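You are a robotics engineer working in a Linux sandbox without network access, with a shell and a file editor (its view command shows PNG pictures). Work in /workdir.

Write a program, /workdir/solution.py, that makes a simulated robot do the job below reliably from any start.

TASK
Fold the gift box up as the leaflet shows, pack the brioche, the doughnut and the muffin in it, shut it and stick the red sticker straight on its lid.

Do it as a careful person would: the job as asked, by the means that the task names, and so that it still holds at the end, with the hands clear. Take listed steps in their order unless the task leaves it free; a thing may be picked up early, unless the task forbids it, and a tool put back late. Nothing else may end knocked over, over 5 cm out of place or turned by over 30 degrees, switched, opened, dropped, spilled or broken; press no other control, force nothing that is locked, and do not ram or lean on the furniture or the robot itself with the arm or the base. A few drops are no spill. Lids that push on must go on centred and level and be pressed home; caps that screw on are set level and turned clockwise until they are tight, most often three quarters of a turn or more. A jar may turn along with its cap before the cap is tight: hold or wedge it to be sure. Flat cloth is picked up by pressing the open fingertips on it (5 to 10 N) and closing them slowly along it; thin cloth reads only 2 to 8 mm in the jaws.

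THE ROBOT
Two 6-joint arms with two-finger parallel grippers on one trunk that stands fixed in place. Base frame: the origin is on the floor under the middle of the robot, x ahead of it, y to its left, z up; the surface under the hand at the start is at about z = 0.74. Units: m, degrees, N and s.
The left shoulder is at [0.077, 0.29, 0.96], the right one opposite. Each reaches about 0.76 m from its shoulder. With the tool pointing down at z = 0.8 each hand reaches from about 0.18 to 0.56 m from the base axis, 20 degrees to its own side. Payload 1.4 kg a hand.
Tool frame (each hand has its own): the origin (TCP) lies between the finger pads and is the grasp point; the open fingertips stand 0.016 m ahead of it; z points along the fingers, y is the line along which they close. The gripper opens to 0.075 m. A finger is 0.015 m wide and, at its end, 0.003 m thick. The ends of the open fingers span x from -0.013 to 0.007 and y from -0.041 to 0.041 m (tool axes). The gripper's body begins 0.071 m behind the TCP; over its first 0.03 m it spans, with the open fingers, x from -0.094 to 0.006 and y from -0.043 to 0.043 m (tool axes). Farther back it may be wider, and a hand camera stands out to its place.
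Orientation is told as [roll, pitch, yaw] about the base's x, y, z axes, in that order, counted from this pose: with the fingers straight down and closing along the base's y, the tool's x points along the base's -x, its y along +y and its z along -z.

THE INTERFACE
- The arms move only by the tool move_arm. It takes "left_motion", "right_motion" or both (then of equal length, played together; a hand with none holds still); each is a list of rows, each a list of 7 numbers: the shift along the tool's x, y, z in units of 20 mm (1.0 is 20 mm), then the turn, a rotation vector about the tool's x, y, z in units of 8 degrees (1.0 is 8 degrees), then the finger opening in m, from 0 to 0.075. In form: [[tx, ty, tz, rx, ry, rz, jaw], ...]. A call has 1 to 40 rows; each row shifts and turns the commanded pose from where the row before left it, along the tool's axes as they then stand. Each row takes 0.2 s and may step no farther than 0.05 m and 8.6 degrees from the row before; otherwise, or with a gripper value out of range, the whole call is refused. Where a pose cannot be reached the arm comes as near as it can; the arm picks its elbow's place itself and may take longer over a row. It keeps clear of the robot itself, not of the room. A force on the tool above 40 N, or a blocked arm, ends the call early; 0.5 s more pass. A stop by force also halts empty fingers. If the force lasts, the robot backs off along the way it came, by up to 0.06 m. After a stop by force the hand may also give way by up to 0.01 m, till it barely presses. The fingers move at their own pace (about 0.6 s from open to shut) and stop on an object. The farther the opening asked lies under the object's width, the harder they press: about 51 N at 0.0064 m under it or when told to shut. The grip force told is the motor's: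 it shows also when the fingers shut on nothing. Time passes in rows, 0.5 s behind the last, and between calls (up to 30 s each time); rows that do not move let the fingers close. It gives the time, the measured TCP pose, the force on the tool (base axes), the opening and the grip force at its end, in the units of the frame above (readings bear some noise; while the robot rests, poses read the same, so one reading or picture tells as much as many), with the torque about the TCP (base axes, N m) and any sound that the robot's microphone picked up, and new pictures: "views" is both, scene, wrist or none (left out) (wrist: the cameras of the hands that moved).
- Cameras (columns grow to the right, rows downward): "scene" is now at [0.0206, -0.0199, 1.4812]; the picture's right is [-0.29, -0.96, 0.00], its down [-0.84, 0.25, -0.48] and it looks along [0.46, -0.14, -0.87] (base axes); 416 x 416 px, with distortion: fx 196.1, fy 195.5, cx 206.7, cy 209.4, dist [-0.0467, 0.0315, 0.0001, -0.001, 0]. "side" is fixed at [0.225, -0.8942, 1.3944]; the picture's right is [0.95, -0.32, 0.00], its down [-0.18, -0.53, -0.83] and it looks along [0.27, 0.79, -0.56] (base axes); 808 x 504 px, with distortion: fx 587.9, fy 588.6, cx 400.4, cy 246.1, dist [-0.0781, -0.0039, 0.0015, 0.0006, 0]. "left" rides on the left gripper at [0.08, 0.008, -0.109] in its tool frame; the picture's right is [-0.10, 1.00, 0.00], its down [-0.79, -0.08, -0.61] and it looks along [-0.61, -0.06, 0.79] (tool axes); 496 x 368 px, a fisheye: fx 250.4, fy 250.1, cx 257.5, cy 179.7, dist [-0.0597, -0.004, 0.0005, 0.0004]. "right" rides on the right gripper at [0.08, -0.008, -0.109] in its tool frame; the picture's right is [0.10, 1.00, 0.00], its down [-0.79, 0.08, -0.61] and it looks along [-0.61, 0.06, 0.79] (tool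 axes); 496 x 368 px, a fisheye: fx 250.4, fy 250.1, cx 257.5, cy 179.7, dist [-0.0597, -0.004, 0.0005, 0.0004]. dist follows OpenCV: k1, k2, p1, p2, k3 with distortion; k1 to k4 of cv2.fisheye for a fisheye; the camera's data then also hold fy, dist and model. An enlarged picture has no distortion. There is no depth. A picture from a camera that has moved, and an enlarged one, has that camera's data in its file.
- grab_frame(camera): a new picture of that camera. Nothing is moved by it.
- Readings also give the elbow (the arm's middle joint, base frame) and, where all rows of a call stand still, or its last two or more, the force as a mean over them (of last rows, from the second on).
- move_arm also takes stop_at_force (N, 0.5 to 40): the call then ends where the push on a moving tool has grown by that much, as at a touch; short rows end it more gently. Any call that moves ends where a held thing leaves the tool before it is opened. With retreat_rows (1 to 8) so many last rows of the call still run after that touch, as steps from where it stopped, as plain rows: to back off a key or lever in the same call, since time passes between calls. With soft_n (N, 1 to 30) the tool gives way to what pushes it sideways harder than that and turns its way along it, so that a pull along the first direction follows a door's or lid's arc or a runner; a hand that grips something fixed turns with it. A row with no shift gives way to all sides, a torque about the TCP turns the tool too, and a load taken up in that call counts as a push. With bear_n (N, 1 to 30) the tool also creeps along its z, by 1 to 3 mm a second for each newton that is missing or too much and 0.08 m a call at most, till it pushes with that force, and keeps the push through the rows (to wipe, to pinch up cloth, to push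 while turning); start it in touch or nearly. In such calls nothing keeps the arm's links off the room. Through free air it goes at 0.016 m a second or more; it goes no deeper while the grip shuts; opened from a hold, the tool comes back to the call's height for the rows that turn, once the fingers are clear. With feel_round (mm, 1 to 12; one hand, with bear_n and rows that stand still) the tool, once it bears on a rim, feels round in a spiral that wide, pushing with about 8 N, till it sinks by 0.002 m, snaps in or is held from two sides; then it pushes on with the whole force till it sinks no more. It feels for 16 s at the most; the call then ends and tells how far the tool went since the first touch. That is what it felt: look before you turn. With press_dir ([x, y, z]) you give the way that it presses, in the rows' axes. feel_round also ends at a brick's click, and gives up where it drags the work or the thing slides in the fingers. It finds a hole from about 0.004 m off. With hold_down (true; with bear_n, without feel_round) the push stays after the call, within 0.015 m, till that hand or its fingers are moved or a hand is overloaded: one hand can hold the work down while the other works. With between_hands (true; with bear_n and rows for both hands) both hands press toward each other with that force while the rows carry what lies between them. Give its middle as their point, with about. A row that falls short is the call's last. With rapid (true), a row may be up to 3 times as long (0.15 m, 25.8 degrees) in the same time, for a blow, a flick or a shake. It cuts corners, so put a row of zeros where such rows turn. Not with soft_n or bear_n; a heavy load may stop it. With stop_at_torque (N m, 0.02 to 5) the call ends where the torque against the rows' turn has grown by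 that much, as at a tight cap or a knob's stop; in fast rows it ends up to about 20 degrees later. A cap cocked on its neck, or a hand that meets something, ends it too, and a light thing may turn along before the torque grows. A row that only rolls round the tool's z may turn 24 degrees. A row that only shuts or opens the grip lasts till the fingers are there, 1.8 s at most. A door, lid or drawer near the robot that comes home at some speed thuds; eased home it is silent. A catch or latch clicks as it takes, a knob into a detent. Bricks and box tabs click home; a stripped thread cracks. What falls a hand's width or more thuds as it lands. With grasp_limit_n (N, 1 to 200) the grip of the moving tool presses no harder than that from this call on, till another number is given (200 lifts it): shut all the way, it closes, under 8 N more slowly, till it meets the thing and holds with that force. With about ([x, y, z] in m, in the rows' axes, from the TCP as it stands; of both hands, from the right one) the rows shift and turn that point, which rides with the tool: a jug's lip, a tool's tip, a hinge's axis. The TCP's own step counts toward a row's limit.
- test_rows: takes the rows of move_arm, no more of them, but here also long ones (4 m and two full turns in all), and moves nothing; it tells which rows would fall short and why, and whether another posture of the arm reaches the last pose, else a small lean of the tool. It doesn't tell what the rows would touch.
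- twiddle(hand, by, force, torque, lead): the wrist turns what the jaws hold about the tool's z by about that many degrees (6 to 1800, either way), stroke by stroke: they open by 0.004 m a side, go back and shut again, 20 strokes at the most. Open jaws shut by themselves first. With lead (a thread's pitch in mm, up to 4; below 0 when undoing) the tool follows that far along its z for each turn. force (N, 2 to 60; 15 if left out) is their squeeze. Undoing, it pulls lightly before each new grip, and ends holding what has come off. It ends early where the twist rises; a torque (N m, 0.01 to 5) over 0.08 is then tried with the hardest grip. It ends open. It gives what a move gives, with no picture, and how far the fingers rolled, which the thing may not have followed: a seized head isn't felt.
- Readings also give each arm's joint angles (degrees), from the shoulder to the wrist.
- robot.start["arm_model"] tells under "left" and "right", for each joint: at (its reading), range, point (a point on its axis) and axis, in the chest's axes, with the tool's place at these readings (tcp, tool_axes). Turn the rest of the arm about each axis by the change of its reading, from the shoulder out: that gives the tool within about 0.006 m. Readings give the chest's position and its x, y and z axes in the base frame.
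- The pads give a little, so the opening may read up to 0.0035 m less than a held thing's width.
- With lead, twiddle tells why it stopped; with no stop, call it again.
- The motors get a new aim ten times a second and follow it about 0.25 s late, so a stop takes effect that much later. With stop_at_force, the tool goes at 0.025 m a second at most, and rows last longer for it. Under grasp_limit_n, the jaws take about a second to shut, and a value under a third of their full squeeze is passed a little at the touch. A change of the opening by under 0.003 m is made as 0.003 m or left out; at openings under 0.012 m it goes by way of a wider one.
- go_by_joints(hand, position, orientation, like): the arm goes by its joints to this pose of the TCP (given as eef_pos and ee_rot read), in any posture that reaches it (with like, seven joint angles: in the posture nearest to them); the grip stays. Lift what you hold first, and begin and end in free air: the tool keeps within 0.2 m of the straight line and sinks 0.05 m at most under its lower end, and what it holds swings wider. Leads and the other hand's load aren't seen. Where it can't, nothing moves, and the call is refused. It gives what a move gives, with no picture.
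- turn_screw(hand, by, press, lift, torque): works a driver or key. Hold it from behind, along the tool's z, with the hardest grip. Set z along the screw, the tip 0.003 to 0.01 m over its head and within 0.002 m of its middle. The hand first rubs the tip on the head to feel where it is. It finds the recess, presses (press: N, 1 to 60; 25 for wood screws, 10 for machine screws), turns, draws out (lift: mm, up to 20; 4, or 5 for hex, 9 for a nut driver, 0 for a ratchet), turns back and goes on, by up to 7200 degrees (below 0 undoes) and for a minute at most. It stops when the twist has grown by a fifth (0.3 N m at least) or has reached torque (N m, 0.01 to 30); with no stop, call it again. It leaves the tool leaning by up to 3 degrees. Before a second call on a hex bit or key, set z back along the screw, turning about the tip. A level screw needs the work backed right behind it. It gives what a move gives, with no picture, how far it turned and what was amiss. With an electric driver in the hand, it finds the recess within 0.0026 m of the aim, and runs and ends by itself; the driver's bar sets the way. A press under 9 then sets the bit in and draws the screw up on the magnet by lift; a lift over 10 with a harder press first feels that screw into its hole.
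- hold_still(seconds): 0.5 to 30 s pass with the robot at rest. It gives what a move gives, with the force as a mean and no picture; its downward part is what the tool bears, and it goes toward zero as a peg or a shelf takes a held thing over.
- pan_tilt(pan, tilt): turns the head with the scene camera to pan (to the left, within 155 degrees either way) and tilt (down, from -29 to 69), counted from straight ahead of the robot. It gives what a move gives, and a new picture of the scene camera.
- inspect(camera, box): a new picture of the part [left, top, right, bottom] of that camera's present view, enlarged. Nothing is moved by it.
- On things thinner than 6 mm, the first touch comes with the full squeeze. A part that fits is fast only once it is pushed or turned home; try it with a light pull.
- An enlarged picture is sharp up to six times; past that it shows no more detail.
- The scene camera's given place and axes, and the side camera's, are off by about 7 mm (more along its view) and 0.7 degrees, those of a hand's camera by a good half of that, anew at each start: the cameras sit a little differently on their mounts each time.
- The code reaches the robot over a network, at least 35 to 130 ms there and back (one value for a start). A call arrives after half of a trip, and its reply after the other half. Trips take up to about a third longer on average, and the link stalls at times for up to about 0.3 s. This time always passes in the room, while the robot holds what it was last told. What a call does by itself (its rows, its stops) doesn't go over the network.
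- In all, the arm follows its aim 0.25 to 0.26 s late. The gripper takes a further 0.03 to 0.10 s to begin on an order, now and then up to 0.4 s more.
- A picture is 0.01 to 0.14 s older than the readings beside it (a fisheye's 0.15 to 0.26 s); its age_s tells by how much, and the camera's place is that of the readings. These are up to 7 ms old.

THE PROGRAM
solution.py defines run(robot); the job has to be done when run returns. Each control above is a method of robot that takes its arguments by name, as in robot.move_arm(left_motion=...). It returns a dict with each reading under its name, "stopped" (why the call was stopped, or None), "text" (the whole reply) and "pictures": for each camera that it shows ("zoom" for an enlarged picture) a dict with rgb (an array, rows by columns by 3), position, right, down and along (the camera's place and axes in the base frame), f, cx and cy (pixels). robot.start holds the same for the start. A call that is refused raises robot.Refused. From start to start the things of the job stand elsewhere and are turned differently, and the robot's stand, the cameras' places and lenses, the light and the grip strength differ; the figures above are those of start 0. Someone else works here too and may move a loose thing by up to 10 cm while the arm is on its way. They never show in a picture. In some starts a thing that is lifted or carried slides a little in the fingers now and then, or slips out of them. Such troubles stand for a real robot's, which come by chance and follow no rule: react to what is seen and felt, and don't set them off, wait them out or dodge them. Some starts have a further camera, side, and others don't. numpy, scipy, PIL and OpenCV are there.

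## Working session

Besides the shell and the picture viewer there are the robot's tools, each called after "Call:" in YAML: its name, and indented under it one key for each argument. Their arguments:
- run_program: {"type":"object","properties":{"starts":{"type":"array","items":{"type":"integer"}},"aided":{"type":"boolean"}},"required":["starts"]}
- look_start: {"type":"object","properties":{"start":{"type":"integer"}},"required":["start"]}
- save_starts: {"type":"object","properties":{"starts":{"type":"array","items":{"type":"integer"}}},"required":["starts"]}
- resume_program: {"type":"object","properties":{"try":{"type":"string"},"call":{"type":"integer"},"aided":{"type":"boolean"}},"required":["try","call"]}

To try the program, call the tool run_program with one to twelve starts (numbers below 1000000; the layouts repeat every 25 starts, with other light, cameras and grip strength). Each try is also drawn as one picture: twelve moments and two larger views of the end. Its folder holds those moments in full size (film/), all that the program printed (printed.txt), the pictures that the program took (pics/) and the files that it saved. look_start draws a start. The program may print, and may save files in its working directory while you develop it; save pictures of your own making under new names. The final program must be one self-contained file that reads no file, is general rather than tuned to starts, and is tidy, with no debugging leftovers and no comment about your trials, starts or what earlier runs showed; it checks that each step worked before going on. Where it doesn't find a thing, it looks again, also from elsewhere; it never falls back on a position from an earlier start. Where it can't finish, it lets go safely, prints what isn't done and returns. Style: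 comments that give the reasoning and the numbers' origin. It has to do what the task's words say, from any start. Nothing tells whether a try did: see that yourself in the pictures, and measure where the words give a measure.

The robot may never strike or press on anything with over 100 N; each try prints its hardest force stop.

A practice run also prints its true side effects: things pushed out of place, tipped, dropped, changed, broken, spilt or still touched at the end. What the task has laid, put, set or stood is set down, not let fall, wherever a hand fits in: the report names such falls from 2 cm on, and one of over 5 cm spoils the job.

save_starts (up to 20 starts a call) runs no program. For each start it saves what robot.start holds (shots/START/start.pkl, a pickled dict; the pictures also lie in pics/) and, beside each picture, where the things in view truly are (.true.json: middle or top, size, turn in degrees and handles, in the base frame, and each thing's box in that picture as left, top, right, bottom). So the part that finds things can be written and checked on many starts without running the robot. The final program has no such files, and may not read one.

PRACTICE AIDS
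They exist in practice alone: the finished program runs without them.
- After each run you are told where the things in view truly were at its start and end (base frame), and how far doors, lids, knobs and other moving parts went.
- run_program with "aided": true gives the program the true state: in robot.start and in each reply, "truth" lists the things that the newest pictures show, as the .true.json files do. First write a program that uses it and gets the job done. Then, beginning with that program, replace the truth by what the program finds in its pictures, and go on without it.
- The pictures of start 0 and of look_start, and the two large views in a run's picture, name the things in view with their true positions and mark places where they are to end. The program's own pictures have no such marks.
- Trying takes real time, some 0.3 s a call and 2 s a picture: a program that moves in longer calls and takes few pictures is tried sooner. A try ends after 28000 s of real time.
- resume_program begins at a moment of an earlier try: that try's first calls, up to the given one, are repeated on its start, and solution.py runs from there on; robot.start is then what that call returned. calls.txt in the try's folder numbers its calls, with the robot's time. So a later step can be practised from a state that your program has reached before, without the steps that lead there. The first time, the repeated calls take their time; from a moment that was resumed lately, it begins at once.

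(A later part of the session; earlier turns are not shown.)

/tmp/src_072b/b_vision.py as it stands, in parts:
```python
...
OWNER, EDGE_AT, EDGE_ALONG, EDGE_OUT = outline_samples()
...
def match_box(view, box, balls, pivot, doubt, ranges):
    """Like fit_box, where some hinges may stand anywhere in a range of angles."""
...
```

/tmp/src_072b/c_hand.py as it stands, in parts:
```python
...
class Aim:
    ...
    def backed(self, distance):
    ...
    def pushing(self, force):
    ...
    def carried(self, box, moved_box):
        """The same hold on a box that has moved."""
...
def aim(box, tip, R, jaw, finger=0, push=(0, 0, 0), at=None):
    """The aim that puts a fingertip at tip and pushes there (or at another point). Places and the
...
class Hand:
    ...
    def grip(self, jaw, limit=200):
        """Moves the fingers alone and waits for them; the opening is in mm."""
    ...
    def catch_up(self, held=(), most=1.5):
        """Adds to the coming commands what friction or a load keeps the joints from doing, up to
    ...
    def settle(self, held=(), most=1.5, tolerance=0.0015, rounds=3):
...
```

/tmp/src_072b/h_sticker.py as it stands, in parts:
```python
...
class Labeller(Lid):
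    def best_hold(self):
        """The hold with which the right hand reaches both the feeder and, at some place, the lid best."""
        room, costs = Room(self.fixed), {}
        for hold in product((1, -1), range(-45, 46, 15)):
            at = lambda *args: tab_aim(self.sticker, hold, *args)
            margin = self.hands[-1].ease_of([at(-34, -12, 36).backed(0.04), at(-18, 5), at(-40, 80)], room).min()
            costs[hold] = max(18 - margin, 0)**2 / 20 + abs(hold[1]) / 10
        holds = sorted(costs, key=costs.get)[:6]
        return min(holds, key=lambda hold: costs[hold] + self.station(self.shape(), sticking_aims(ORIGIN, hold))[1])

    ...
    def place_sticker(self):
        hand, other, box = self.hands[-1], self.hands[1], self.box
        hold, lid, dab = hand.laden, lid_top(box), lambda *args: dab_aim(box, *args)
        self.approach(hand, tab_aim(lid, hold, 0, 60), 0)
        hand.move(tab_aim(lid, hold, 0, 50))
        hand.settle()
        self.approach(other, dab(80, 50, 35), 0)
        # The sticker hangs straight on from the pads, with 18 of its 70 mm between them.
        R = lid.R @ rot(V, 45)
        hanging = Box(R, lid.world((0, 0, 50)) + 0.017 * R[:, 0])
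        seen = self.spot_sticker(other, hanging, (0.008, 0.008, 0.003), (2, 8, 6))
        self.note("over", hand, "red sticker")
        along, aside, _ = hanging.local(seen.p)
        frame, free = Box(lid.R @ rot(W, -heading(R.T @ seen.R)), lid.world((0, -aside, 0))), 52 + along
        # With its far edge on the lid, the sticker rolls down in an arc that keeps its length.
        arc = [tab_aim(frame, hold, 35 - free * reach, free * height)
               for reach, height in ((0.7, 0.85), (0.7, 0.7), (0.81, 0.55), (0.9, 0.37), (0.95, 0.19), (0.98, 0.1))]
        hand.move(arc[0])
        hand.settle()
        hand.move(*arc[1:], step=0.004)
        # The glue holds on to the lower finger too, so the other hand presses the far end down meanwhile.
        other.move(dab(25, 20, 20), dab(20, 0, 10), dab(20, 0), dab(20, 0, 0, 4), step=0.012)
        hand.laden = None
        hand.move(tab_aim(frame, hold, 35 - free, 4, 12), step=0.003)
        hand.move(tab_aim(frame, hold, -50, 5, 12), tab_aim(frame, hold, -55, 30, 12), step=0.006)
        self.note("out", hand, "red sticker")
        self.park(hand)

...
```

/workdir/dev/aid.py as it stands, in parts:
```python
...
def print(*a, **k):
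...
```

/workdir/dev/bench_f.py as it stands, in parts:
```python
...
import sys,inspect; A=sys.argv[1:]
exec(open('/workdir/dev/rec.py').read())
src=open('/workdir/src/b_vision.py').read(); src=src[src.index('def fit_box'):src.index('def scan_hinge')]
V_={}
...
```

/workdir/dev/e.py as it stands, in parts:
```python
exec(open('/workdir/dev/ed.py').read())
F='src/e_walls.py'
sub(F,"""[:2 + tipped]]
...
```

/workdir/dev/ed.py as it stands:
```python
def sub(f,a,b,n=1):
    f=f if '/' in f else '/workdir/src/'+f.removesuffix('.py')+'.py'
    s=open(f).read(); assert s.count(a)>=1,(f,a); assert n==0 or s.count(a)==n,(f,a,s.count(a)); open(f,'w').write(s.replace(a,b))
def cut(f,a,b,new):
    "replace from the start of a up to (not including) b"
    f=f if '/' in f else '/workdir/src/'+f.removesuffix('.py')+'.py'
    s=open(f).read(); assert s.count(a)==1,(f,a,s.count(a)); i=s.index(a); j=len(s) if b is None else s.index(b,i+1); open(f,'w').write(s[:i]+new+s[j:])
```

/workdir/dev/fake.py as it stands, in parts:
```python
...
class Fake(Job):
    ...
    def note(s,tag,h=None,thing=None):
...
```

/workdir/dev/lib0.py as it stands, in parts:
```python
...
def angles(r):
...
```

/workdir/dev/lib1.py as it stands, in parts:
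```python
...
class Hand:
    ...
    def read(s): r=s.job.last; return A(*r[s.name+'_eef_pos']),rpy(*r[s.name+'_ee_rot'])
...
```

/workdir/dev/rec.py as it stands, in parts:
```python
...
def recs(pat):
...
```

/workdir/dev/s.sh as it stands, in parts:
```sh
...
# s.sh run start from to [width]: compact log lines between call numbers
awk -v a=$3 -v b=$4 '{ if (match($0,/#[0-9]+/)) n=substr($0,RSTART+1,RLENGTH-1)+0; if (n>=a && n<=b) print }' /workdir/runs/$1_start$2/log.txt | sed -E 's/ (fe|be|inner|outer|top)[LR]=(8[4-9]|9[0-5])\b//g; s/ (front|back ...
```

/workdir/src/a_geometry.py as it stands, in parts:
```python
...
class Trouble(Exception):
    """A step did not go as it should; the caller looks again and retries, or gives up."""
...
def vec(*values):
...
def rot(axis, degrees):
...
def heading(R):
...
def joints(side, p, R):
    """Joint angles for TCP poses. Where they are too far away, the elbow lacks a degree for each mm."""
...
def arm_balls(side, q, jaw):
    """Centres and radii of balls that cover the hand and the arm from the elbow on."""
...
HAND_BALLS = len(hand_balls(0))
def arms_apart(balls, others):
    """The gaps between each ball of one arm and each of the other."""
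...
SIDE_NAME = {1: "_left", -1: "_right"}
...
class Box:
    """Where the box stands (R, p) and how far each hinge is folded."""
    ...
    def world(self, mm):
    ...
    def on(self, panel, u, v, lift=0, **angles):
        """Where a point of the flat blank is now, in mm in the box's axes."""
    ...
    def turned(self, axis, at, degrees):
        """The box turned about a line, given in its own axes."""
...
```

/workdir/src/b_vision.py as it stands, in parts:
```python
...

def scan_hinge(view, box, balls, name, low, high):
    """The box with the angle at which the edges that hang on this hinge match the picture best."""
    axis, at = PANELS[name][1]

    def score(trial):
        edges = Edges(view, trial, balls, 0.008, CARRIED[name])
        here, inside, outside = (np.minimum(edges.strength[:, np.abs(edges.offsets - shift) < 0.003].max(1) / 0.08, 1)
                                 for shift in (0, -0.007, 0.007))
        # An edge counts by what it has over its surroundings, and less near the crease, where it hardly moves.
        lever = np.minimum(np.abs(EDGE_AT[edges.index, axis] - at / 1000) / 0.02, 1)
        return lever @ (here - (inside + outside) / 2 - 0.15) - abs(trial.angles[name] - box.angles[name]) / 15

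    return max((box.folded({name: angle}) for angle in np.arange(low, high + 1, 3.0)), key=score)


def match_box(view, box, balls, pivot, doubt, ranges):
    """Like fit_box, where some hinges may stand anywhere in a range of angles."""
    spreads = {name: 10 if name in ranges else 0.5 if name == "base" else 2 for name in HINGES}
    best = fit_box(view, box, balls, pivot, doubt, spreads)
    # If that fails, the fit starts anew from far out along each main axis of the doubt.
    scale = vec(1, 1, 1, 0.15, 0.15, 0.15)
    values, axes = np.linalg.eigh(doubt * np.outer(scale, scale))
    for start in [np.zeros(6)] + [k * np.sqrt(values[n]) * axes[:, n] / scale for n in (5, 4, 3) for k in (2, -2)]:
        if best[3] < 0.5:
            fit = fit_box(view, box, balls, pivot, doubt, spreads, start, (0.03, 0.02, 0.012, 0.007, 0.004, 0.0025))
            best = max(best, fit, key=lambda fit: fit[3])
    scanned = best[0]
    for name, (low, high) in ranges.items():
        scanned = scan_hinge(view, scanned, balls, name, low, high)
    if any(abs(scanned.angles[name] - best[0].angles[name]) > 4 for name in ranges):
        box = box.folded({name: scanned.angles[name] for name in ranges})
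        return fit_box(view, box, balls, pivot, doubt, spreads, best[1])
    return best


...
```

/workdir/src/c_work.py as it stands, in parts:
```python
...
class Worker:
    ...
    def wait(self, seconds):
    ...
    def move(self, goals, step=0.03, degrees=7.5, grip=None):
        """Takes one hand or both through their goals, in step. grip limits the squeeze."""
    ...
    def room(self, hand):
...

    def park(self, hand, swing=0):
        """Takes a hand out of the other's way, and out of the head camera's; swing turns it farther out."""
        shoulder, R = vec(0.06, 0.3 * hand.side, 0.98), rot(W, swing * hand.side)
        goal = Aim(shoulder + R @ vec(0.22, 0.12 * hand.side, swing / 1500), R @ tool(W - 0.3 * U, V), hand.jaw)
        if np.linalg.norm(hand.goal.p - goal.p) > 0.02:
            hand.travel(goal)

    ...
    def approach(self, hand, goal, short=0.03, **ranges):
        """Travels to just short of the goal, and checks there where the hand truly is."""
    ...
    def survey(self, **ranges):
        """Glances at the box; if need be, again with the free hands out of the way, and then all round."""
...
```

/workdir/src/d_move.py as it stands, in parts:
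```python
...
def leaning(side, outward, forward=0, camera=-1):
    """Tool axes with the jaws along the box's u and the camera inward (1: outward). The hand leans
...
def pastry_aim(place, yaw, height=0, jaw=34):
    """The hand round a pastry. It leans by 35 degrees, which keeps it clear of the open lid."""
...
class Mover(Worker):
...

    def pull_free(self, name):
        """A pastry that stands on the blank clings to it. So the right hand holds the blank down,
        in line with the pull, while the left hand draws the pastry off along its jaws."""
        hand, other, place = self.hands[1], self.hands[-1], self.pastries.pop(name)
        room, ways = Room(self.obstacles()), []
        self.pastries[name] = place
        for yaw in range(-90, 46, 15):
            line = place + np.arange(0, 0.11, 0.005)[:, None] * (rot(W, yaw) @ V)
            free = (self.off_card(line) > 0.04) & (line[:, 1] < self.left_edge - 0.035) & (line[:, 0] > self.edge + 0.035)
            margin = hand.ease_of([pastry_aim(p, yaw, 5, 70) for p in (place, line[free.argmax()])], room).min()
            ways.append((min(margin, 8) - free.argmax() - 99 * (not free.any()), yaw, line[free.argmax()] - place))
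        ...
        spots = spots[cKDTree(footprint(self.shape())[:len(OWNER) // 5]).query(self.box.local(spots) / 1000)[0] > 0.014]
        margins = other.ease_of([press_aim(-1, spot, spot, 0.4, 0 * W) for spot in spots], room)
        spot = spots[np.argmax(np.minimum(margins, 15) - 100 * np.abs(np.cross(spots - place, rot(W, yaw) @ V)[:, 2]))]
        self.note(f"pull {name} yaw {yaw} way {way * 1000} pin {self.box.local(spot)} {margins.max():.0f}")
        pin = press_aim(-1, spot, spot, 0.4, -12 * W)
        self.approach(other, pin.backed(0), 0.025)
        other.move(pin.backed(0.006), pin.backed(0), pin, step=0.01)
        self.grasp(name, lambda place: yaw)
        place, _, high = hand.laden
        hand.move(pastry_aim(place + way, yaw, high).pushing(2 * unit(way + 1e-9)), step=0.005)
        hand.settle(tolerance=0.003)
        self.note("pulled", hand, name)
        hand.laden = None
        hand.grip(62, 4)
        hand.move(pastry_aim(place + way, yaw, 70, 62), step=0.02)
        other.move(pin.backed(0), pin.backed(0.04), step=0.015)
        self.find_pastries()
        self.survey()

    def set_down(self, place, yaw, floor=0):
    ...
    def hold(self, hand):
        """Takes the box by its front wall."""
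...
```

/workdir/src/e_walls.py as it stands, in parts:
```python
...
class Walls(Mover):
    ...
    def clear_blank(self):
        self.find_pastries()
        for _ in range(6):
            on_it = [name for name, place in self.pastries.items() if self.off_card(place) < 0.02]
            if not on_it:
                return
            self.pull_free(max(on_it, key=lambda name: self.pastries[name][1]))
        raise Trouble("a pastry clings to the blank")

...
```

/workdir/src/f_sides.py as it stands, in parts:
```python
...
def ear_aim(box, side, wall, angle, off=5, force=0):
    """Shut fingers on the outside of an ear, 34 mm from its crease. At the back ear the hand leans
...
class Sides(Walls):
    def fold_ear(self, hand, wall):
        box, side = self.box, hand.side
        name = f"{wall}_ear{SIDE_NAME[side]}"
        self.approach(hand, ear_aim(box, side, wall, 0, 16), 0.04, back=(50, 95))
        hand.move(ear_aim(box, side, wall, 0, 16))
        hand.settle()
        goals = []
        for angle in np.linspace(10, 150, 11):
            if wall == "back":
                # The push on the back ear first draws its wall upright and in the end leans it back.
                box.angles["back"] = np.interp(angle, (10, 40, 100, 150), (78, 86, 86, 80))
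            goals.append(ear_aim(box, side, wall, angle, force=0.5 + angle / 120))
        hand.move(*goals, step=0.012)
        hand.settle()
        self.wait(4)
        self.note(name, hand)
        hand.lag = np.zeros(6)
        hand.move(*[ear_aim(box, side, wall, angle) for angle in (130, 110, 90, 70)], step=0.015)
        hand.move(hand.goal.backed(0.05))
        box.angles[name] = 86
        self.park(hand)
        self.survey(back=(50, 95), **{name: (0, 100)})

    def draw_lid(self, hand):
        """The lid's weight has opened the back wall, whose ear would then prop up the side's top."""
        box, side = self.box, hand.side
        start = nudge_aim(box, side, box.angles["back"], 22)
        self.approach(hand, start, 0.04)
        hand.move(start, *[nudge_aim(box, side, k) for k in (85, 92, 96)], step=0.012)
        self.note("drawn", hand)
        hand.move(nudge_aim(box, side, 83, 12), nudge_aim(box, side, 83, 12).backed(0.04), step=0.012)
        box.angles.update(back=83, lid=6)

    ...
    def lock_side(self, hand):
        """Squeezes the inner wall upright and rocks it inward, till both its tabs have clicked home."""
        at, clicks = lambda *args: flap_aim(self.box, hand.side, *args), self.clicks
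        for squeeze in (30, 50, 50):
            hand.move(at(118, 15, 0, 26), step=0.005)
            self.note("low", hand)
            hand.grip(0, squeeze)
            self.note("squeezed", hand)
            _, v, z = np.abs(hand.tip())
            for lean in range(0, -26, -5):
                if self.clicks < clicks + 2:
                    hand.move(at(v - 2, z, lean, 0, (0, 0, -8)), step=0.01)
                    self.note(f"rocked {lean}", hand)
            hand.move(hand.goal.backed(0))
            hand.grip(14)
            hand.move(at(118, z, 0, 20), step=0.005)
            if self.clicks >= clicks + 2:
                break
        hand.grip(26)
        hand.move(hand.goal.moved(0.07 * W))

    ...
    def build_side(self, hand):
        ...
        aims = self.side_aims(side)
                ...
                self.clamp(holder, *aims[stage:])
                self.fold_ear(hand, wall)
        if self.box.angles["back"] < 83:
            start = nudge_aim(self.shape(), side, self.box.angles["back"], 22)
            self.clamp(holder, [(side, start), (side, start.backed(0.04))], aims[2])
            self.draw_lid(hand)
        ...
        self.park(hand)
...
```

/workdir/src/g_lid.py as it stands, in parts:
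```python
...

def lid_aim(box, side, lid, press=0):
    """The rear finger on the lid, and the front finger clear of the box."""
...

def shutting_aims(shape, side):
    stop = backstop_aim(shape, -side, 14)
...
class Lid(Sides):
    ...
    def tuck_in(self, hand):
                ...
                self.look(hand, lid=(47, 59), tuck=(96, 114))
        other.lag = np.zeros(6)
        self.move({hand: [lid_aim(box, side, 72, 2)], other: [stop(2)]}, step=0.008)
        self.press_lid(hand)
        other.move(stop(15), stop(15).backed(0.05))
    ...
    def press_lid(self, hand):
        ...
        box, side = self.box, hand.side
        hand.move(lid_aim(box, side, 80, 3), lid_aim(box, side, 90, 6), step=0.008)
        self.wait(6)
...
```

```bash
cd /workdir; sed -E 's/ (fe|be|inner|outer|top)[LR]=(8[4-9]|9[0-6])\b//g; s/ (front|back)=(89|90|91)\b//g; s/ +/ /g; s/ wing.*//' runs/074_start16/log.txt | cut -c1-170; for s in 9 22 23 24; do echo == $s; grep -E 'pull|taken|edge|CRASH|end err|!!' runs/073_start$s/log.txt | sed -E 's/^#([0-9]+) [0-9]+s/\1/; s/ tNone//; s/ +/ /g' | grep -v ' end err' | cut -c1-160; done
```

```text
#507 822s 0.2 [-44.1 32.4 64.7] [-9.7 32.4 86.2] err[5 -2 0] w=40.6 F[-2 -1 1] box[9 -2 1] 3 t0 lid=65 tuck=110
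#509 824s 0.4 [-47.8 32. 66.1] [-7. 32. 86.4] err[7 -3 0] w=45.6 F[-1 0 1] box[9 -2 1] 3 t0 lid=64 tuck=104
#511 824s 0.6 [-50.9 32.3 69.8] [-3.4 32. 87.5] err[10 -3 1] w=50.7 F[0 0 1] box[9 -2 1] 3 t0 lid=62 tuck=104
#513 826s 0.8 [-56.6 32. 72.7] [-2.2 31.6 86.8] err[10 -3 1] w=56.2 F[-2 -1 1] box[9 -1 1] 3 t0 lid=61 tuck=91
#515 828s 1.0 [-61. 32.3 76.2] [-3.9 31.8 84.5] err[10 -3 1] w=57.7 F[-2 -1 1] box[8 -1 1] 3 t0 lid=64 tuck=81
#517 828s 76 [-65.3 32.7 72.4] [-5.1 32.5 80.7] err[9 -2 2] w=60.8 F[0 1 3] box[9 -1 1] 3 t0 lid=67 tuck=73
#519 829s 80 [-67.2 33. 66.4] [-7.2 32.8 74.6] err[8 -2 1] w=60.5 F[-1 0 2] box[9 -1 1] 3 t0 lid=73 tuck=66
#521 831s 85 [-69.1 32.5 58. ] [-8.9 32.5 65.9] err[8 -2 -2] w=60.8 F[1 1 3] box[9 -1 1] 3 t0 lid=82 tuck=66
#523 832s 90 [-69.9 32. 53.5] [-9.6 32. 61.1] err[8 -3 0] w=60.8 F[0 0 4] box[9 -2 1] 3 t0 lid=86 tuck=60
== END #524 832s real 26s lid=86 tuck=60
== 9
 edge 0.253(0.25) left 0.450(0.45) sticker off[-3 -7 0] -0
24 pull muffin yaw -30 way [22.5 39. 0. ] pin [-23. -41. 0.8] 75 
38 taken muffin -30 5 err[0 2 0] w=32.5 F[-1 0 -1] box[0 0 1] 1 t0 | muffin inhand[-1 -3 -7] onbox[-87 151 19] 
42 pulled err[2 2 2] w=32.9 F[2 -2 2] box[0 0 1] 1 t0 | muffin inhand[-11 -15 -16] onbox[-98 178 12] 
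49 pull muffin yaw -30 way [15. 26. 0.] pin [-23. -41. 0.8] 75 
59 taken muffin -30 5 err[-1 0 -2] w=33.2 F[0 0 0] box[0 0 1] 1 t0 | muffin inhand[3 -4 -7] onbox[-92 166 17] 
60 pulled err[1 2 1] w=33.2 F[0 -1 1] box[0 0 1] 1 t0 | muffin inhand[1 -7 -11] onbox[-99 193 16] 
== 22
 edge 0.308(0.30) left 0.350(0.35) sticker off[-2 -6 0] 0
24 pull brioche yaw -15 way [11.6 43.5 0. ] pin [-23. 85. 0.8] 76 
34 taken brioche -15 5 err[-1 0 -1] w=32.8 F[0 1 1] box[0 0 1] 0 t0 | brioch inhand[1 -3 -6] onbox[17 223 19] 
38 pulled err[3 -5 2] w=32.8 F[0 -4 4] box[0 0 1] 0 t0 | brioch inhand[-8 -19 -17] onbox[23 246 11] 
45 pull brioche yaw 0 way [ 0. 40. 0.] pin [25. 19. 0.8] 76 
56 taken brioche 0 5 err[2 1 0] w=32.2 F[-1 1 0] box[1 9 1] 0 t0 | brioch inhand[1 7 -9] onbox[23 228 17] 
60 pulled err[3 -4 2] w=32.5 F[1 -4 2] box[1 9 1] 0 t0 | brioch inhand[-2 -10 -17] onbox[22 247 11] 
67 pull brioche yaw 0 way [ 0. 40. 0.] pin [ 31. -203. 0.8] 77 
76 taken brioche 0 5 err[-1 0 -1] w=32.6 F[0 0 -1] box[0 0 1] 0 t0 | brioch inhand[2 -2 -7] onbox[23 227 18] 
80 pulled err[2 -8 2] w=33.0 F[0 -6 3] box[0 0 4] 0 t1 | brioch inhand[2 -17 -17] onbox[26 245 11] 
87 pull brioche yaw -45 way [35.4 35.4 0. ] pin [-29. 139. 0.8] 77 
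99 taken brioche -45 5 err[1 0 -1] w=32.4 F[0 0 1] box[0 0 1] 0 t0 | brioch inhand[0 -1 -8] onbox[23 231 17] 
103 pulled err[-11 -11 0] w=32.8 F[-5 -5 4] box[0 1 1] 0 t0 | brioch inhand[-12 -12 -15] onbox[35 244 11] 
110 pull brioche yaw -60 way [47.6 27.5 0. ] pin [-71. 145. 0.8] 77 
122 taken brioche -60 5 err[0 1 -1] w=32.5 F[0 0 0] box[0 0 1] -0 t0 | brioch inhand[1 -6 -7] onbox[23 227 18] 
126 pulled err[-16 -4 -1] w=32.8 F[-7 -2 5] box[0 0 1] -0 t0 | brioch inhand[-9 -19 -16] onbox[44 238 9] 
133 pull brioche yaw -60 way [43.3 25. 0. ] pin [-71. 145. 0.8] 77 
145 taken brioche -60 5 err[0 1 -1] w=31.9 F[-1 1 0] box[0 0 1] 1 t0 | brioch inhand[-2 -3 -8] onbox[28 230 17] 
149 pulled err[-12 -8 0] w=32.6 F[-4 -4 3] box[1 1 1] 1 t0 | brioch inhand[-20 -9 -16] onbox[40 241 10] 
CRASH clear_blank:1715 < experiment:2494 <run_path>.Trouble: a pastry clings to the blank
== 23
 edge 0.193(0.20) left 0.405(0.40) sticker off[-14 -3 0] 1
24 pull doughnut yaw -60 way [34.6 20. 0. ] pin [133. -47. 0.8] 73 
34 taken doughnut -60 5 err[1 0 -2] w=32.9 F[0 0 1] box[-1 1 1] -0 t0 | doughn inhand[2 2 -3] onbox[152 -156 21] 
38 pulled err[5 8 0] w=33.2 F[1 3 0] box[-1 1 1] -0 t0 | doughn inhand[-8 -2 -13] onbox[144 -176 13] 
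45 pull doughnut yaw -60 way [30.3 17.5 0. ] pin [139. -53. 0.8] 73 
55 taken doughnut -60 5 err[-1 0 -2] w=32.5 F[-1 0 0] box[-1 -1 1] 0 t0 | doughn inhand[1 3 -8] onbox[149 -163 16] 
59 pulled err[6 9 -1] w=32.9 F[2 5 2] box[-1 -1 1] 0 t0 | doughn inhand[-8 -1 -12] onbox[146 -176 13] 
66 pull doughnut yaw -60 way [30.3 17.5 0. ] pin [139. -53. 0.8] 73 
80 taken doughnut -60 5 err[-2 0 0] w=32.2 F[0 0 -1] box[0 0 1] -0 t0 | doughn inhand[1 5 -10] onbox[150 -165 16] 
84 pulled err[-3 -4 1] w=32.2 F[-1 -1 0] box[0 0 1] -0 t0 | doughn inhand[0 3 -12] onbox[134 -199 15] 
91 pull brioche yaw -45 way [63.6 63.6 0. ] pin [139. -53. 0.8] 73 
101 taken brioche -45 5 err[0 1 -1] w=33.8 F[0 -1 0] box[0 0 1] -0 t0 | brioch inhand[1 3 -6] onbox[223 -104 19] 
105 pulled err[-4 -5 1] w=33.8 F[1 1 0] box[0 0 1] -0 t0 | brioch inhand[0 2 -11] onbox[204 -198 16] 
== 24
 edge 0.338(0.35) left 0.315(0.30) sticker off[-15 8 0] 0
24 pull doughnut yaw -60 way [39. 22.5 0. ] pin [-89. 91. 0.8] 78 
34 taken doughnut -60 5 err[-1 0 -3] w=33.8 F[-1 -1 -1] box[0 0 1] -1 t0 | doughn inhand[2 3 -4] onbox[46 215 19] 
37 pulled err[-1 -3 0] w=34.0 F[-6 -3 1] box[0 0 1] -1 t0 | doughn inhand[-20 0 -14] onbox[61 234 12] 
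44 pull doughnut yaw -60 way [34.6 20. 0. ] pin [-71. 145. 0.8] 78 
55 taken doughnut -60 5 err[2 0 -2] w=33.4 F[1 0 0] box[0 0 1] -1 t0 | doughn inhand[2 1 -7] onbox[52 218 17] 
59 pulled err[5 0 1] w=33.4 F[2 1 0] box[-1 0 1] -1 t0 | doughn inhand[-1 4 -13] onbox[84 245 14] 
66 pull brioche yaw 45 way [-42.4 42.4 0. ] pin [79. 61. 0.8] 78 
76 taken brioche 45 5 err[0 1 -1] w=34.2 F[0 0 0] box[0 0 1] -1 t0 | brioch inhand[2 -1 -7] onbox[-40 204 18] 
80 pulled err[11 -4 3] w=34.6 F[3 -4 0] box[0 0 1] -1 t0 | brioch inhand[13 -21 -17] onbox[-63 219 12] 
87 pull brioche yaw 45 way [-31.8 31.8 0. ] pin [79. 61. 0.8] 79 
97 taken brioche 45 5 err[0 0 -3] w=32.3 F[0 0 0] box[0 0 1] -1 t0 | brioch inhand[5 3 -7] onbox[-52 212 16] 
101 pulled err[11 -6 2] w=32.7 F[2 -4 2] box[0 0 1] -1 t0 | brioch inhand[19 -6 -17] onbox[-62 228 11] 
108 pull brioche yaw 45 way [-28.3 28.3 0. ] pin [37. 97. 0.8] 79 
119 taken brioche 45 5 err[0 1 -1] w=32.7 F[-1 0 -1] box[0 1 1] -1 t0 | brioch inhand[5 0 -8] onbox[-54 214 17] 
123 pulled err[9 -6 1] w=33.3 F[4 -5 1] box[-3 4 1] 0 t0 | brioch inhand[13 -4 -15] onbox[-60 227 12] 
```

```bash
cd /workdir && cat > /tmp/e2.py <<'E'
exec(open('/workdir/dev/ed.py').read())
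# --- tuck transition
cut('g_lid.py','def lid_aim(','def shutting_aims','''def lid_aim(box, side, lid, press=0, lean=5, jaw=60):
    """The rear finger on the lid, and the front finger clear of the box."""
    return aim(box, box.on("lid", 183, -35 * side, -1, lid=lid), leaning(side, 15, -lean, 1), jaw, side, -press * W)


''')
sub('g_lid.py','''        other.lag = np.zeros(6)
        self.move({hand: [lid_aim(box, side, 72, 2)], other: [stop(2)]}, step=0.008)
''','''        # Under 62 degrees the flap would jump out over the wall, so the lid goes well down before the jaws open.
        hand.lag, other.lag = np.zeros(6), np.zeros(6)
        self.move({hand: [lid_aim(box, side, 76, 3, 22, 36), lid_aim(box, side, 80, 3.5, 10, 42)], other: [stop(1), stop(2)]}, step=0.008)
        self.note("80", hand)
''')
sub('g_lid.py','''lid_aim(box, side, 80, 3), lid_aim(box, side, 90, 6)''','''lid_aim(box, side, 83, 4), lid_aim(box, side, 90, 6)''')
# --- pull
sub('d_move.py','    def pull_free(self, name):','    def pull_free(self, name, lift):')
sub('d_move.py','''        in line with the pull, while the left hand draws the pastry off along its jaws."""''','''        in line with the pull, while the left hand lifts the pastry by some mm and works it off."""''')
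cut('d_move.py','''        place, _, high = hand.laden
''','''        other.move(pin.backed(0), pin.backed(0.04)''','''        place, _, high = hand.laden
        hand.grip(30, 4)
        # Turning it to and fro uses up the friction that would resist the pull.
        turns = [pastry_aim(place + way * k, yaw + twist, high + lift, 30)
                 for k, twist in ((0, 0), (0.3, 14), (0.5, -14), (0.7, 14), (0.85, -14), (1, 14), (1, -14), (1, 0))]
        hand.move(*turns, step=0.006)
        self.wait(2)
        self.note(f"pulled {lift}", hand, name)
        self.set_down(place + way, yaw, -high)
''')
sub('e_walls.py','''        for _ in range(6):
            on_it''','''        for lift in (12, 12, 0, 22, 0, 12, 0):
            on_it''')
sub('e_walls.py','''self.pastries[name][1]))
        raise''','''self.pastries[name][1]), lift)
        raise''')
# --- ears
cut('f_sides.py','    def fold_ear(self, hand, wall):','    def draw_lid','''    def fold_ear(self, hand, wall):
        box, side, holder = self.box, hand.side, self.hands[-hand.side]
        name, held = f"{wall}_ear{SIDE_NAME[side]}", holder.goal
        if wall == "front":
            # On a wall that leans in, the ear would dig into the base.
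            holder.move(held.carried(box, box.turned(V, (-52, 0, 0), -5)).pushing(-18 * W))
            box.angles["front"] = 82
        self.approach(hand, ear_aim(box, side, wall, 0, 16), 0.04, back=(50, 95))
        hand.move(ear_aim(box, side, wall, 0, 16))
        hand.settle()
        goals = []
        for angle in np.linspace(10, 150, 11):
            if wall == "back":
                # The push on the back ear first draws its wall upright and in the end leans it back.
                box.angles["back"] = np.interp(angle, (10, 40, 100, 150), (78, 86, 86, 80))
            goals.append(ear_aim(box, side, wall, angle, force=0.5 + angle / 120))
        hand.move(*goals, step=0.012)
        hand.settle()
        self.wait(4)
        self.note(name, hand)
        stuck = hand.catch_up() > 0.015
        hand.lag = np.zeros(6)
        hand.move(*[ear_aim(box, side, wall, angle) for angle in (130, 110, 90, 70)], step=0.015)
        self.move({hand: [hand.goal.backed(0.05)], holder: [held]})
        box.angles.update({name: 40 if stuck else 86, "front": 87})
        self.park(hand)
        self.survey(back=(50, 95), **{name: (0, 66 if stuck else 100)})

''')
sub('f_sides.py','''                self.fold_ear(hand, wall)
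''','''                self.fold_ear(hand, wall)
        if min(self.box.angles["back_ear" + s], self.box.angles["front_ear" + s]) < 50:
            self.note("EARS")
''')
# --- rocking stops short of the other arm
sub('f_sides.py','''                if self.clicks < clicks + 2:
                    hand.move(at(v - 2, z, lean, 0, (0, 0, -8)), step=0.01)
''','''                goal = at(v - 2, z, lean, 0, (0, 0, -8))
                if self.clicks < clicks + 2 and (lean > -15 or self.beside(hand, goal) > 0.008):
                    hand.move(goal, step=0.01)
''')
sub('c_work.py','''    def park(self, hand''','''    def beside(self, hand, goal):
        """The gap between the arms, with one hand at a goal."""
        arm = arm_balls(hand.side, joints(hand.side, goal.p, goal.R), goal.jaw)
        return arms_apart(arm, self.room(hand).balls)[HAND_BALLS:].min()

    def park(self, hand''')
E
python3 /tmp/e2.py; cat > /tmp/ear.py <<'E'
exec(open('/workdir/dev/rec.py').read())
import inspect,time
src=open('/workdir/src/b_vision.py').read(); i=src.index('def scan_hinge'); j=src.index('def match_box'); old=src[i:j]
new=old.replace('''        return lever @''','''        lever *= np.abs(EDGE_AT[edges.index, 0]) > 0.06 * ("ear" in name)
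        return lever @''')
R=[r for p in ('072_','069_') for r in recs(p) if r['kind']=='scene' and any('ear' in k for k in r['ranges'])]
out={}
for tag,code in (('old',old),('new',new)):
    exec(code)
    for n,r in enumerate(R):
        k=[k for k in r['ranges'] if 'ear' in k][0]
        box,_,_,share=match_box(r['view'],r['box'],r['balls'],r['box'].p,np.diag(vec(.012,.012,.001,.004,.004,.06)**2),{k:r['ranges'][k]})
        out.setdefault(n,[r['run'],k,round(r['true'].get(k,0))]).append(round(box.angles[k]))
for tag,c in (('old',3),('new',4)): print(tag,sum((o[2]>=70)!=(o[c]>=70) for o in out.values()),'of',len(out))
print([(o[0][9:],o[1][0],*o[2:]) for o in out.values() if (o[2]>=70)!=(o[3]>=70) or (o[2]>=70)!=(o[4]>=70) or o[2]<70])
E
timeout 170 python3 /tmp/ear.py; cat dev/fakeall.sh; grep -h -E ' (sticker \[|over err.*red st|dabbed|stuck |hold \()' runs/069_start{0,10,21}/log.txt runs/072_start{2,9}/log.txt | sed -E 's/^#([0-9]+) [0-9]+s//; s/err.*\|//; s/ +/ /g' | cut -c1-110
```

```text
old 21 of 67
new 1 of 67
[('14', 'f', 89, -4, 90), ('14', 'f', 91, -6, 93), ('14', 'f', 101, -5, 101), ('14', 'f', 103, -5, 103), ('2', 'f', 85, -4, 86), ('2', 'f', 88, -4, 88), ('20', 'f', 88, -6, 89), ('20', 'f', 91, -7, 92), ('4', 'f', 30, -3, 87), ('4', 'f', 64, -3, 69), ('9', 'f', 88, -4, 83), ('9', 'f', 90, -4, 85), ('0', 'f', 89, -3, 88), ('0', 'f', 90, -3, 91), ('14', 'f', 90, -3, 91), ('14', 'f', 88, -4, 89), ('14', 'f', 90, -3, 91), ('16', 'f', 88, -3, 89), ('16', 'f', 89, -3, 93), ('4', 'f', 86, -2, 86), ('4', 'f', 89, -2, 89), ('4', 'f', 90, -3, 91), ('9', 'f', 104, -3, 99)]
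#!/bin/bash
cd /workdir; export OMP_NUM_THREADS=1 OPENBLAS_NUM_THREADS=1
python3 dev/fake.py ${1:-0 1 2 3 4 5 6 7 8 9 10 11 12} > dev/f1.txt 2>&1 &
python3 dev/fake.py ${2:-13 14 15 16 17 18 19 20 21 22 23 24} > dev/f2.txt 2>&1; wait
cat dev/f1.txt dev/f2.txt | tr '\n' ' ' | sed 's/####/\n/g; s/Done\.//g; s/pastry moves/pm/g; s/  */ /g; s/bad {}//g' | tr -d "'" | cut -c1-330
 hold (-1, 0) 
 sticker [-8.3 -2.6 0.6] [-0.5 1.4 0.7] 0.96 
 sticker [ 1.3 -0. -0.1] [ 0.4 0.1 -0.1] 0.98 
 sticker [ 1.9 3. -0.5] [-0.3 1.5 -2.6] 0.82 
 over red st inhand[22 -1 -24] onbox[11 2 94] t46 yaw-1 
 dabbed red st inhand[-28 -8 -49] onbox[1 2 56] t2 yaw2 
 stuck [-0.4 2.2 0. ] 2.1 1.00 
 hold (-1, -15) 
 sticker [-7.1 0.2 0.2] [-0.7 1.7 1.4] 0.97 
 sticker [ 1.3 -2.2 0.3] [ 0.3 0.2 -0. ] 0.99 
 sticker [ 4.4 -4.7 0. ] [-0.2 2.2 -2.6] 0.76 
 over red st inhand[19 -15 -26] onbox[12 -4 93] t45 yaw-1 
 dabbed red st inhand[-34 0 -49] onbox[-3 2 56] t2 yaw2 
 stuck [-3.1 2.5 -0.2] 1.7 1.00 
 hold (-1, 0) 
 sticker [ 1.2 -0.5 -0.9] [-0. -0.6 1.3] 1.00 
 sticker [ 0.9 -2. 0.7] [ 0.3 -0.4 -0. ] 1.00 
 sticker [ 0.9 -2.4 -1.3] [-1. 2.5 -3.9] 0.87 
 over red st inhand[21 -7 -22] onbox[11 -2 95] t47 yaw-2 
 dabbed red st inhand[-31 -2 -53] onbox[0 1 56] t2 yaw2 
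 stuck [-1.1 1.6 -0.3] 2.2 1.00 
 stuck [0. 0. 0.] -0.0 0.00 
 hold (-1, -45) 
 stuck [0. 0. 0.] 0.0 0.00 
 hold (-1, -45) 
 sticker [-3.4 -3.4 6.4] [-1. 0.8 1.5] 0.97 
 sticker [-0.9 -0.9 -0.4] [ 0.2 -0.1 0.1] 1.00 
 sticker [ 2.7 -4. -2.8] [ 0.7 4.1 -1.5] 0.78 
 over red st inhand[23 7 -23] onbox[11 -3 92] t48 yaw-1 
 dabbed red st inhand[13 -18 -42] onbox[1 -4 56] t2 yaw-7 
 stuck [-0.7 -3.1 -0.2] -7.0 1.00 
 stuck [0. 0. 0.] -0.0 0.00 
 hold (1, 0) 
 sticker [ -1.5 -11.6 -1. ] [-0.5 -1.4 0. ] 1.00 
 sticker [ 0.1 0.7 -1.3] [-0.3 0. -0.1] 1.00 
 sticker [ 6.2 -10.2 1.3] [ 1.2 3.9 -2.9] 0.80 
 over red st inhand[18 17 -25] onbox[14 -21 94] t49 yaw-6 
 dabbed red st inhand[-37 -6 -47] onbox[5 -3 64] t8 yaw-6 
 stuck [ 3.7 -14.5 -0.3] -6.1 1.00 
```

```bash
cd /workdir && cat > /tmp/e3.py <<'E'
exec(open('/workdir/dev/ed.py').read())
sub('b_vision.py','''        return lever @''','''        # An ear's lower edge lies along the edge of the side flap, and would be found even with no ear there.
        lever *= np.abs(EDGE_AT[edges.index, 0]) > 0.06 * ("ear" in name)
        return lever @''')
sub('f_sides.py','''            self.note("EARS")
''','''            raise Trouble(f"the {hand.name} ears do not stay folded")
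''')
sub('h_sticker.py','''+ abs(hold[1]) / 10''','''+ (hold[1] / 15)**2''')
sub('h_sticker.py','''        frame, free = Box(lid.R @ rot(W, -heading(R.T @ seen.R)), lid.world((0, -aside, 0))), 52 + along
''','''        # Seen nearly edge-on, its twist is known only roughly, so half of it is made up for.
        frame, free = Box(lid.R @ rot(W, -heading(R.T @ seen.R) / 2), lid.world((0, -aside, 0))), 52 + along
''')
E
python3 /tmp/e3.py; timeout 280 dev/fakeall.sh "22" "3"; dev/mk.sh dev/full.py; cp -r src /tmp/src_075
```

```text
 layout 22 697s cpu 53 pm 5 slides 3 costs 1:7.3 1:0.2 2:5.2 2:0.0 3:6.2 3:6.2 3:6.1 3:6.8 3:7.6 3:6.4 3:5.5 3:6.1 4:5.1 4:5.1 5:0.0 5:0.0 6:11.0 7:4.6 7:0.0 bad {(things, r, label, take_sticker): -1, (arm, r, label, place_sticker): -7} 
 layout 3 681s cpu 68 pm 6 slides 2 costs 1:6.0 1:0.2 2:18.5 2:0.1 3:5.3 3:5.7 3:5.1 3:5.1 3:5.2 3:7.9 3:2.9 3:2.0 4:5.1 4:5.1 5:0.0 5:4.6 6:4.6 7:3.5 bad {(things, r, label, take_sticker): -2} 
```

Call:
run_program:
  starts: [1,3,5,6,7,8,11,13,15,17,22]
  aided: true

```text
start 1: the program ran to its end; ended at 925 s after 632 calls; force stops 1, the hardest at 40 N; side effects: none; picture: runs/075_start1/film.png
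truly, at the start (base frame, m): gift box middle [0.389, -0.061, 0.741], turned -171.0 degrees; brioche middle [0.245, 0.195, 0.757]; gift box inside top [0.39, -0.065, 0.742], turned -171.0 degrees; doughnut middle [0.336, 0.196, 0.758]; muffin middle [0.425, 0.192, 0.758]; red sticker middle [0.218, -0.483, 0.815], turned -98.0 degrees; label feeder middle [0.265, -0.49, 0.777], turned -98.0 degrees; gift box front wall middle [0.377, 0.018, 0.741], turned to -0.0 degrees (shut 90.0, open 0.0); gift box right front ear middle [0.243, -0.003, 0.741], turned to 0.0 degrees (shut 90.0, open 0.0); gift box right outer wall middle [0.247, -0.082, 0.741], turned to -0.0 degrees (shut 90.0, open 0.0); gift box left front ear middle [0.512, 0.037, 0.741], turned to -0.0 degrees (shut 90.0, open 0.0); cocoa bun packet middle [0.305, -0.74, 0.819], turned -90.0 degrees; gift box right wall top middle [0.217, -0.086, 0.741], turned to 0.0 degrees (shut 90.0, open 0.0); gift box right lid wing middle [0.286, -0.238, 0.741], turned to 0.0 degrees (shut 90.0, open 0.0); gift box right inner wall middle [0.187, -0.091, 0.741], turned to 0.0 degrees (shut 90.0, open 0.0); gift box tuck flap middle [0.424, -0.293, 0.741], turned to -0.0 degrees (shut 90.0, open 0.0)
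truly, at the end (base frame, m): gift box middle [0.415, -0.111, 0.741], turned -121.0 degrees; brioche middle [0.245, 0.195, 0.757]; gift box inside top [0.418, -0.113, 0.742], turned -121.0 degrees; doughnut middle [0.336, 0.196, 0.758]; muffin middle [0.425, 0.192, 0.758]; red sticker middle [0.218, -0.483, 0.815], turned -98.0 degrees; label feeder middle [0.265, -0.49, 0.777], turned -98.0 degrees; gift box right lid wing middle [0.408, -0.257, 0.848], turned to 1.2 degrees (shut 90.0, open 0.0); gift box right inner wall middle [0.309, -0.286, 0.743], turned to 0.8 degrees (shut 90.0, open 0.0); gift box right wall top middle [0.324, -0.261, 0.742], turned to 1.2 degrees (shut 90.0, open 0.0); gift box right back ear middle [0.393, -0.257, 0.767], turned to 0.2 degrees (shut 90.0, open 0.0); gift box right front ear middle [0.295, -0.198, 0.767], turned to -3.9 degrees (shut 90.0, open 0.0); gift box right outer wall middle [0.34, -0.235, 0.741], turned to 0.5 degrees (shut 90.0, open 0.0); gift box tuck flap middle [0.485, -0.154, 0.921], turned to 0.3 degrees (shut 90.0, open 0.0); cocoa bun packet middle [0.305, -0.74, 0.819], turned -90.0 degrees; gift box lid middle [0.475, -0.148, 0.846], turned to 0.3 degrees (shut 90.0, open 0.0)
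truly, parts that move: gift box front wall turns from 90 (shut) to 0 (open) degrees: -0 at the start, -0 to 139 on the way, 81.3 at the end; gift box right front ear turns from 90 (shut) to 0 (open) degrees: 0 at the start, -3.9 to 1.1 on the way, -3.9 at the end; gift box right outer wall turns from 90 (shut) to 0 (open) degrees: -0 at the start, -0 to 11.7 on the way, 0.5 at the end; gift box left front ear turns from 90 (shut) to 0 (open) degrees: -0 at the start, -9.8 to 159.1 on the way, 89.9 at the end; gift box right wall top turns from 90 (shut) to 0 (open) degrees: 0 at the start, -3 to 4.3 on the way, 1.2 at the end; gift box right lid wing turns from 90 (shut) to 0 (open) degrees: 0 at the start, -2 to 10.4 on the way, 1.2 at the end; gift box right inner wall turns from 90 (shut) to 0 (open) degrees: 0 at the start, -1.4 to 0.8 on the way, 0.8 at the end; gift box tuck flap turns from 90 (shut) to 0 (open) degrees: -0 at the start, -0 to 0.3 on the way, 0.3 at the end

start 3: the program ran to its end; ended at 1207 s after 805 calls; force stops 0; side effects: none; picture: runs/075_start3/film.png
truly, at the start (base frame, m): gift box middle [0.348, 0.002, 0.741], turned 8.0 degrees; brioche middle [0.245, 0.295, 0.757]; gift box inside top [0.348, 0.006, 0.742], turned 8.0 degrees; doughnut middle [0.336, 0.296, 0.758]; muffin middle [0.425, 0.292, 0.758]; red sticker middle [0.285, -0.377, 0.815], turned -86.0 degrees; label feeder middle [0.333, -0.374, 0.777], turned -86.0 degrees; gift box tuck flap middle [0.317, 0.235, 0.741], turned to -0.0 degrees (shut 90.0, open 0.0); gift box lid middle [0.327, 0.159, 0.741], turned to -0.0 degrees (shut 90.0, open 0.0); gift box left lid wing middle [0.2, 0.144, 0.741], turned to 0.0 degrees (shut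 90.0, open 0.0); gift box right lid wing middle [0.454, 0.178, 0.741], turned to 0.0 degrees (shut 90.0, open 0.0); gift box back wall middle [0.338, 0.081, 0.741], turned to -0.0 degrees (shut 90.0, open 0.0); cocoa bun packet middle [0.305, -0.64, 0.819], turned -90.0 degrees; sugared bun packet middle [0.395, -0.64, 0.819], turned -85.0 degrees; gift box left back ear middle [0.203, 0.062, 0.741], turned to 0.0 degrees (shut 90.0, open 0.0); gift box right back ear middle [0.473, 0.098, 0.741], turned to 0.0 degrees (shut 90.0, open 0.0)
truly, at the end (base frame, m): gift box middle [0.335, 0.015, 0.741], turned -72.0 degrees; brioche middle [0.349, -0.057, 0.759]; gift box inside top [0.339, 0.016, 0.742], turned -72.0 degrees; doughnut middle [0.345, 0.01, 0.76]; muffin middle [0.313, 0.063, 0.76]; red sticker middle [0.334, 0.011, 0.796], turned -71.0 degrees; label feeder middle [0.333, -0.374, 0.777], turned -86.0 degrees; cocoa bun packet middle [0.305, -0.64, 0.819], turned -90.0 degrees; sugared bun packet middle [0.395, -0.64, 0.819], turned -85.0 degrees; gift box left wall top middle [0.299, 0.123, 0.797], turned to 84.8 degrees (shut 90.0, open 0.0); green label clip middle [0.21, -0.695, 0.777], turned -90.0 degrees; gift box left back ear middle [0.327, 0.132, 0.767], turned to 89.5 degrees (shut 90.0, open 0.0); gift box left outer wall middle [0.298, 0.125, 0.769], turned to 89.5 degrees (shut 90.0, open 0.0); golden bun packet middle [0.485, -0.64, 0.819], turned -87.0 degrees; gift box left inner wall middle [0.3, 0.12, 0.77], turned to 94.4 degrees (shut 90.0, open 0.0); gift box left lid wing middle [0.301, 0.115, 0.774], turned to 94.9 degrees (shut 90.0, open 0.0)
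truly, parts that move: gift box tuck flap turns from 90 (shut) to 0 (open) degrees: -0 at the start, -1.4 to 130.7 on the way, 88.1 at the end; gift box lid turns from 90 (shut) to 0 (open) degrees: -0 at the start, -1.7 to 91.5 on the way, 91.5 at the end; gift box left lid wing turns from 90 (shut) to 0 (open) degrees: 0 at the start, 0 to 172 on the way, 94.9 at the end; gift box right lid wing turns from 90 (shut) to 0 (open) degrees: 0 at the start, 0 to 172 on the way, 92.9 at the end; gift box back wall turns from 90 (shut) to 0 (open) degrees: -0 at the start, -0 to 143 on the way, 90.9 at the end; gift box left back ear turns from 90 (shut) to 0 (open) degrees: 0 at the start, 0 to 154.2 on the way, 89.5 at the end; gift box right back ear turns from 90 (shut) to 0 (open) degrees: 0 at the start, -3 to 169 on the way, 89.5 at the end; gift box left front ear turns from 90 (shut) to 0 (open) degrees: -0 at the start, -0 to 162.5 on the way, 89.5 at the end

start 5: the program ran to its end; ended at 272 s after 187 calls; force stops 0; side effects: none; picture: runs/075_start5/film.png
truly, at the start (base frame, m): gift box middle [0.292, -0.029, 0.741], turned -114.0 degrees; brioche middle [0.245, 0.295, 0.757]; gift box inside top [0.296, -0.03, 0.742], turned -114.0 degrees; doughnut middle [0.336, 0.296, 0.758]; muffin middle [0.425, 0.292, 0.758]; red sticker middle [0.399, -0.402, 0.815], turned -66.0 degrees; label feeder middle [0.443, -0.383, 0.777], turned -66.0 degrees; gift box left front ear middle [0.275, 0.127, 0.741], turned to -0.0 degrees (shut 90.0, open 0.0); cocoa bun packet middle [0.305, -0.64, 0.819], turned -90.0 degrees; gift box left wall top middle [0.362, 0.131, 0.741], turned to 0.0 degrees (shut 90.0, open 0.0); gift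 box left inner wall middle [0.374, 0.158, 0.741], turned to 0.0 degrees (shut 90.0, open 0.0); gift box left outer wall middle [0.35, 0.103, 0.741], turned to 0.0 degrees (shut 90.0, open 0.0); sugared bun packet middle [0.395, -0.64, 0.819], turned -85.0 degrees; gift box right inner wall middle [0.211, -0.216, 0.741], turned to 0.0 degrees (shut 90.0, open 0.0); gift box left back ear middle [0.419, 0.065, 0.741], turned to 0.0 degrees (shut 90.0, open 0.0); gift box right lid wing middle [0.388, -0.21, 0.741], turned to 0.0 degrees (shut 90.0, open 0.0)
truly, at the end (base frame, m): gift box middle [0.37, 0.072, 0.741], turned -156.0 degrees; brioche middle [0.245, 0.295, 0.757]; gift box inside top [0.372, 0.069, 0.742], turned -156.0 degrees; doughnut middle [0.336, 0.296, 0.758]; muffin middle [0.425, 0.292, 0.758]; red sticker middle [0.399, -0.402, 0.815], turned -66.0 degrees; label feeder middle [0.443, -0.383, 0.777], turned -66.0 degrees; cocoa bun packet middle [0.305, -0.64, 0.819], turned -90.0 degrees; sugared bun packet middle [0.395, -0.64, 0.819], turned -85.0 degrees; gift box front wall middle [0.338, 0.145, 0.744], turned to 7.4 degrees (shut 90.0, open 0.0); gift box left front ear middle [0.462, 0.2, 0.744], turned to 0.0 degrees (shut 90.0, open 0.0); gift box right lid wing middle [0.32, -0.126, 0.741], turned to 0.0 degrees (shut 90.0, open 0.0); golden bun packet middle [0.485, -0.64, 0.819], turned -87.0 degrees; green label clip middle [0.21, -0.695, 0.777], turned -90.0 degrees; gift box tuck flap middle [0.467, -0.141, 0.741], turned to 0.0 degrees (shut 90.0, open 0.0); gift box right front ear middle [0.214, 0.087, 0.744], turned to 0.0 degrees (shut 90.0, open 0.0)
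truly, parts that move: gift box left front ear turns from 90 (shut) to 0 (open) degrees: -0 at the start, -0 to -0 on the way, 0 at the end; gift box left wall top turns from 90 (shut) to 0 (open) degrees: 0 at the start, 0 to 0 on the way, -0 at the end; gift box left inner wall turns from 90 (shut) to 0 (open) degrees: 0 at the start, 0 to 0 on the way, 0 at the end; gift box left outer wall turns from 90 (shut) to 0 (open) degrees: 0 at the start, 0 to 0 on the way, 0 at the end; gift box right inner wall turns from 90 (shut) to 0 (open) degrees: 0 at the start, 0 to 0 on the way, 0 at the end; gift box left back ear turns from 90 (shut) to 0 (open) degrees: 0 at the start, 0 to 0 on the way, 0 at the end; gift box right lid wing turns from 90 (shut) to 0 (open) degrees: 0 at the start, 0 to 0 on the way, 0 at the end; gift box right back ear turns from 90 (shut) to 0 (open) degrees: 0 at the start, 0 to 0.1 on the way, 0.1 at the end

start 6: the program ran to its end; ended at 625 s after 432 calls; force stops 0; side effects: none; picture: runs/075_start6/film.png
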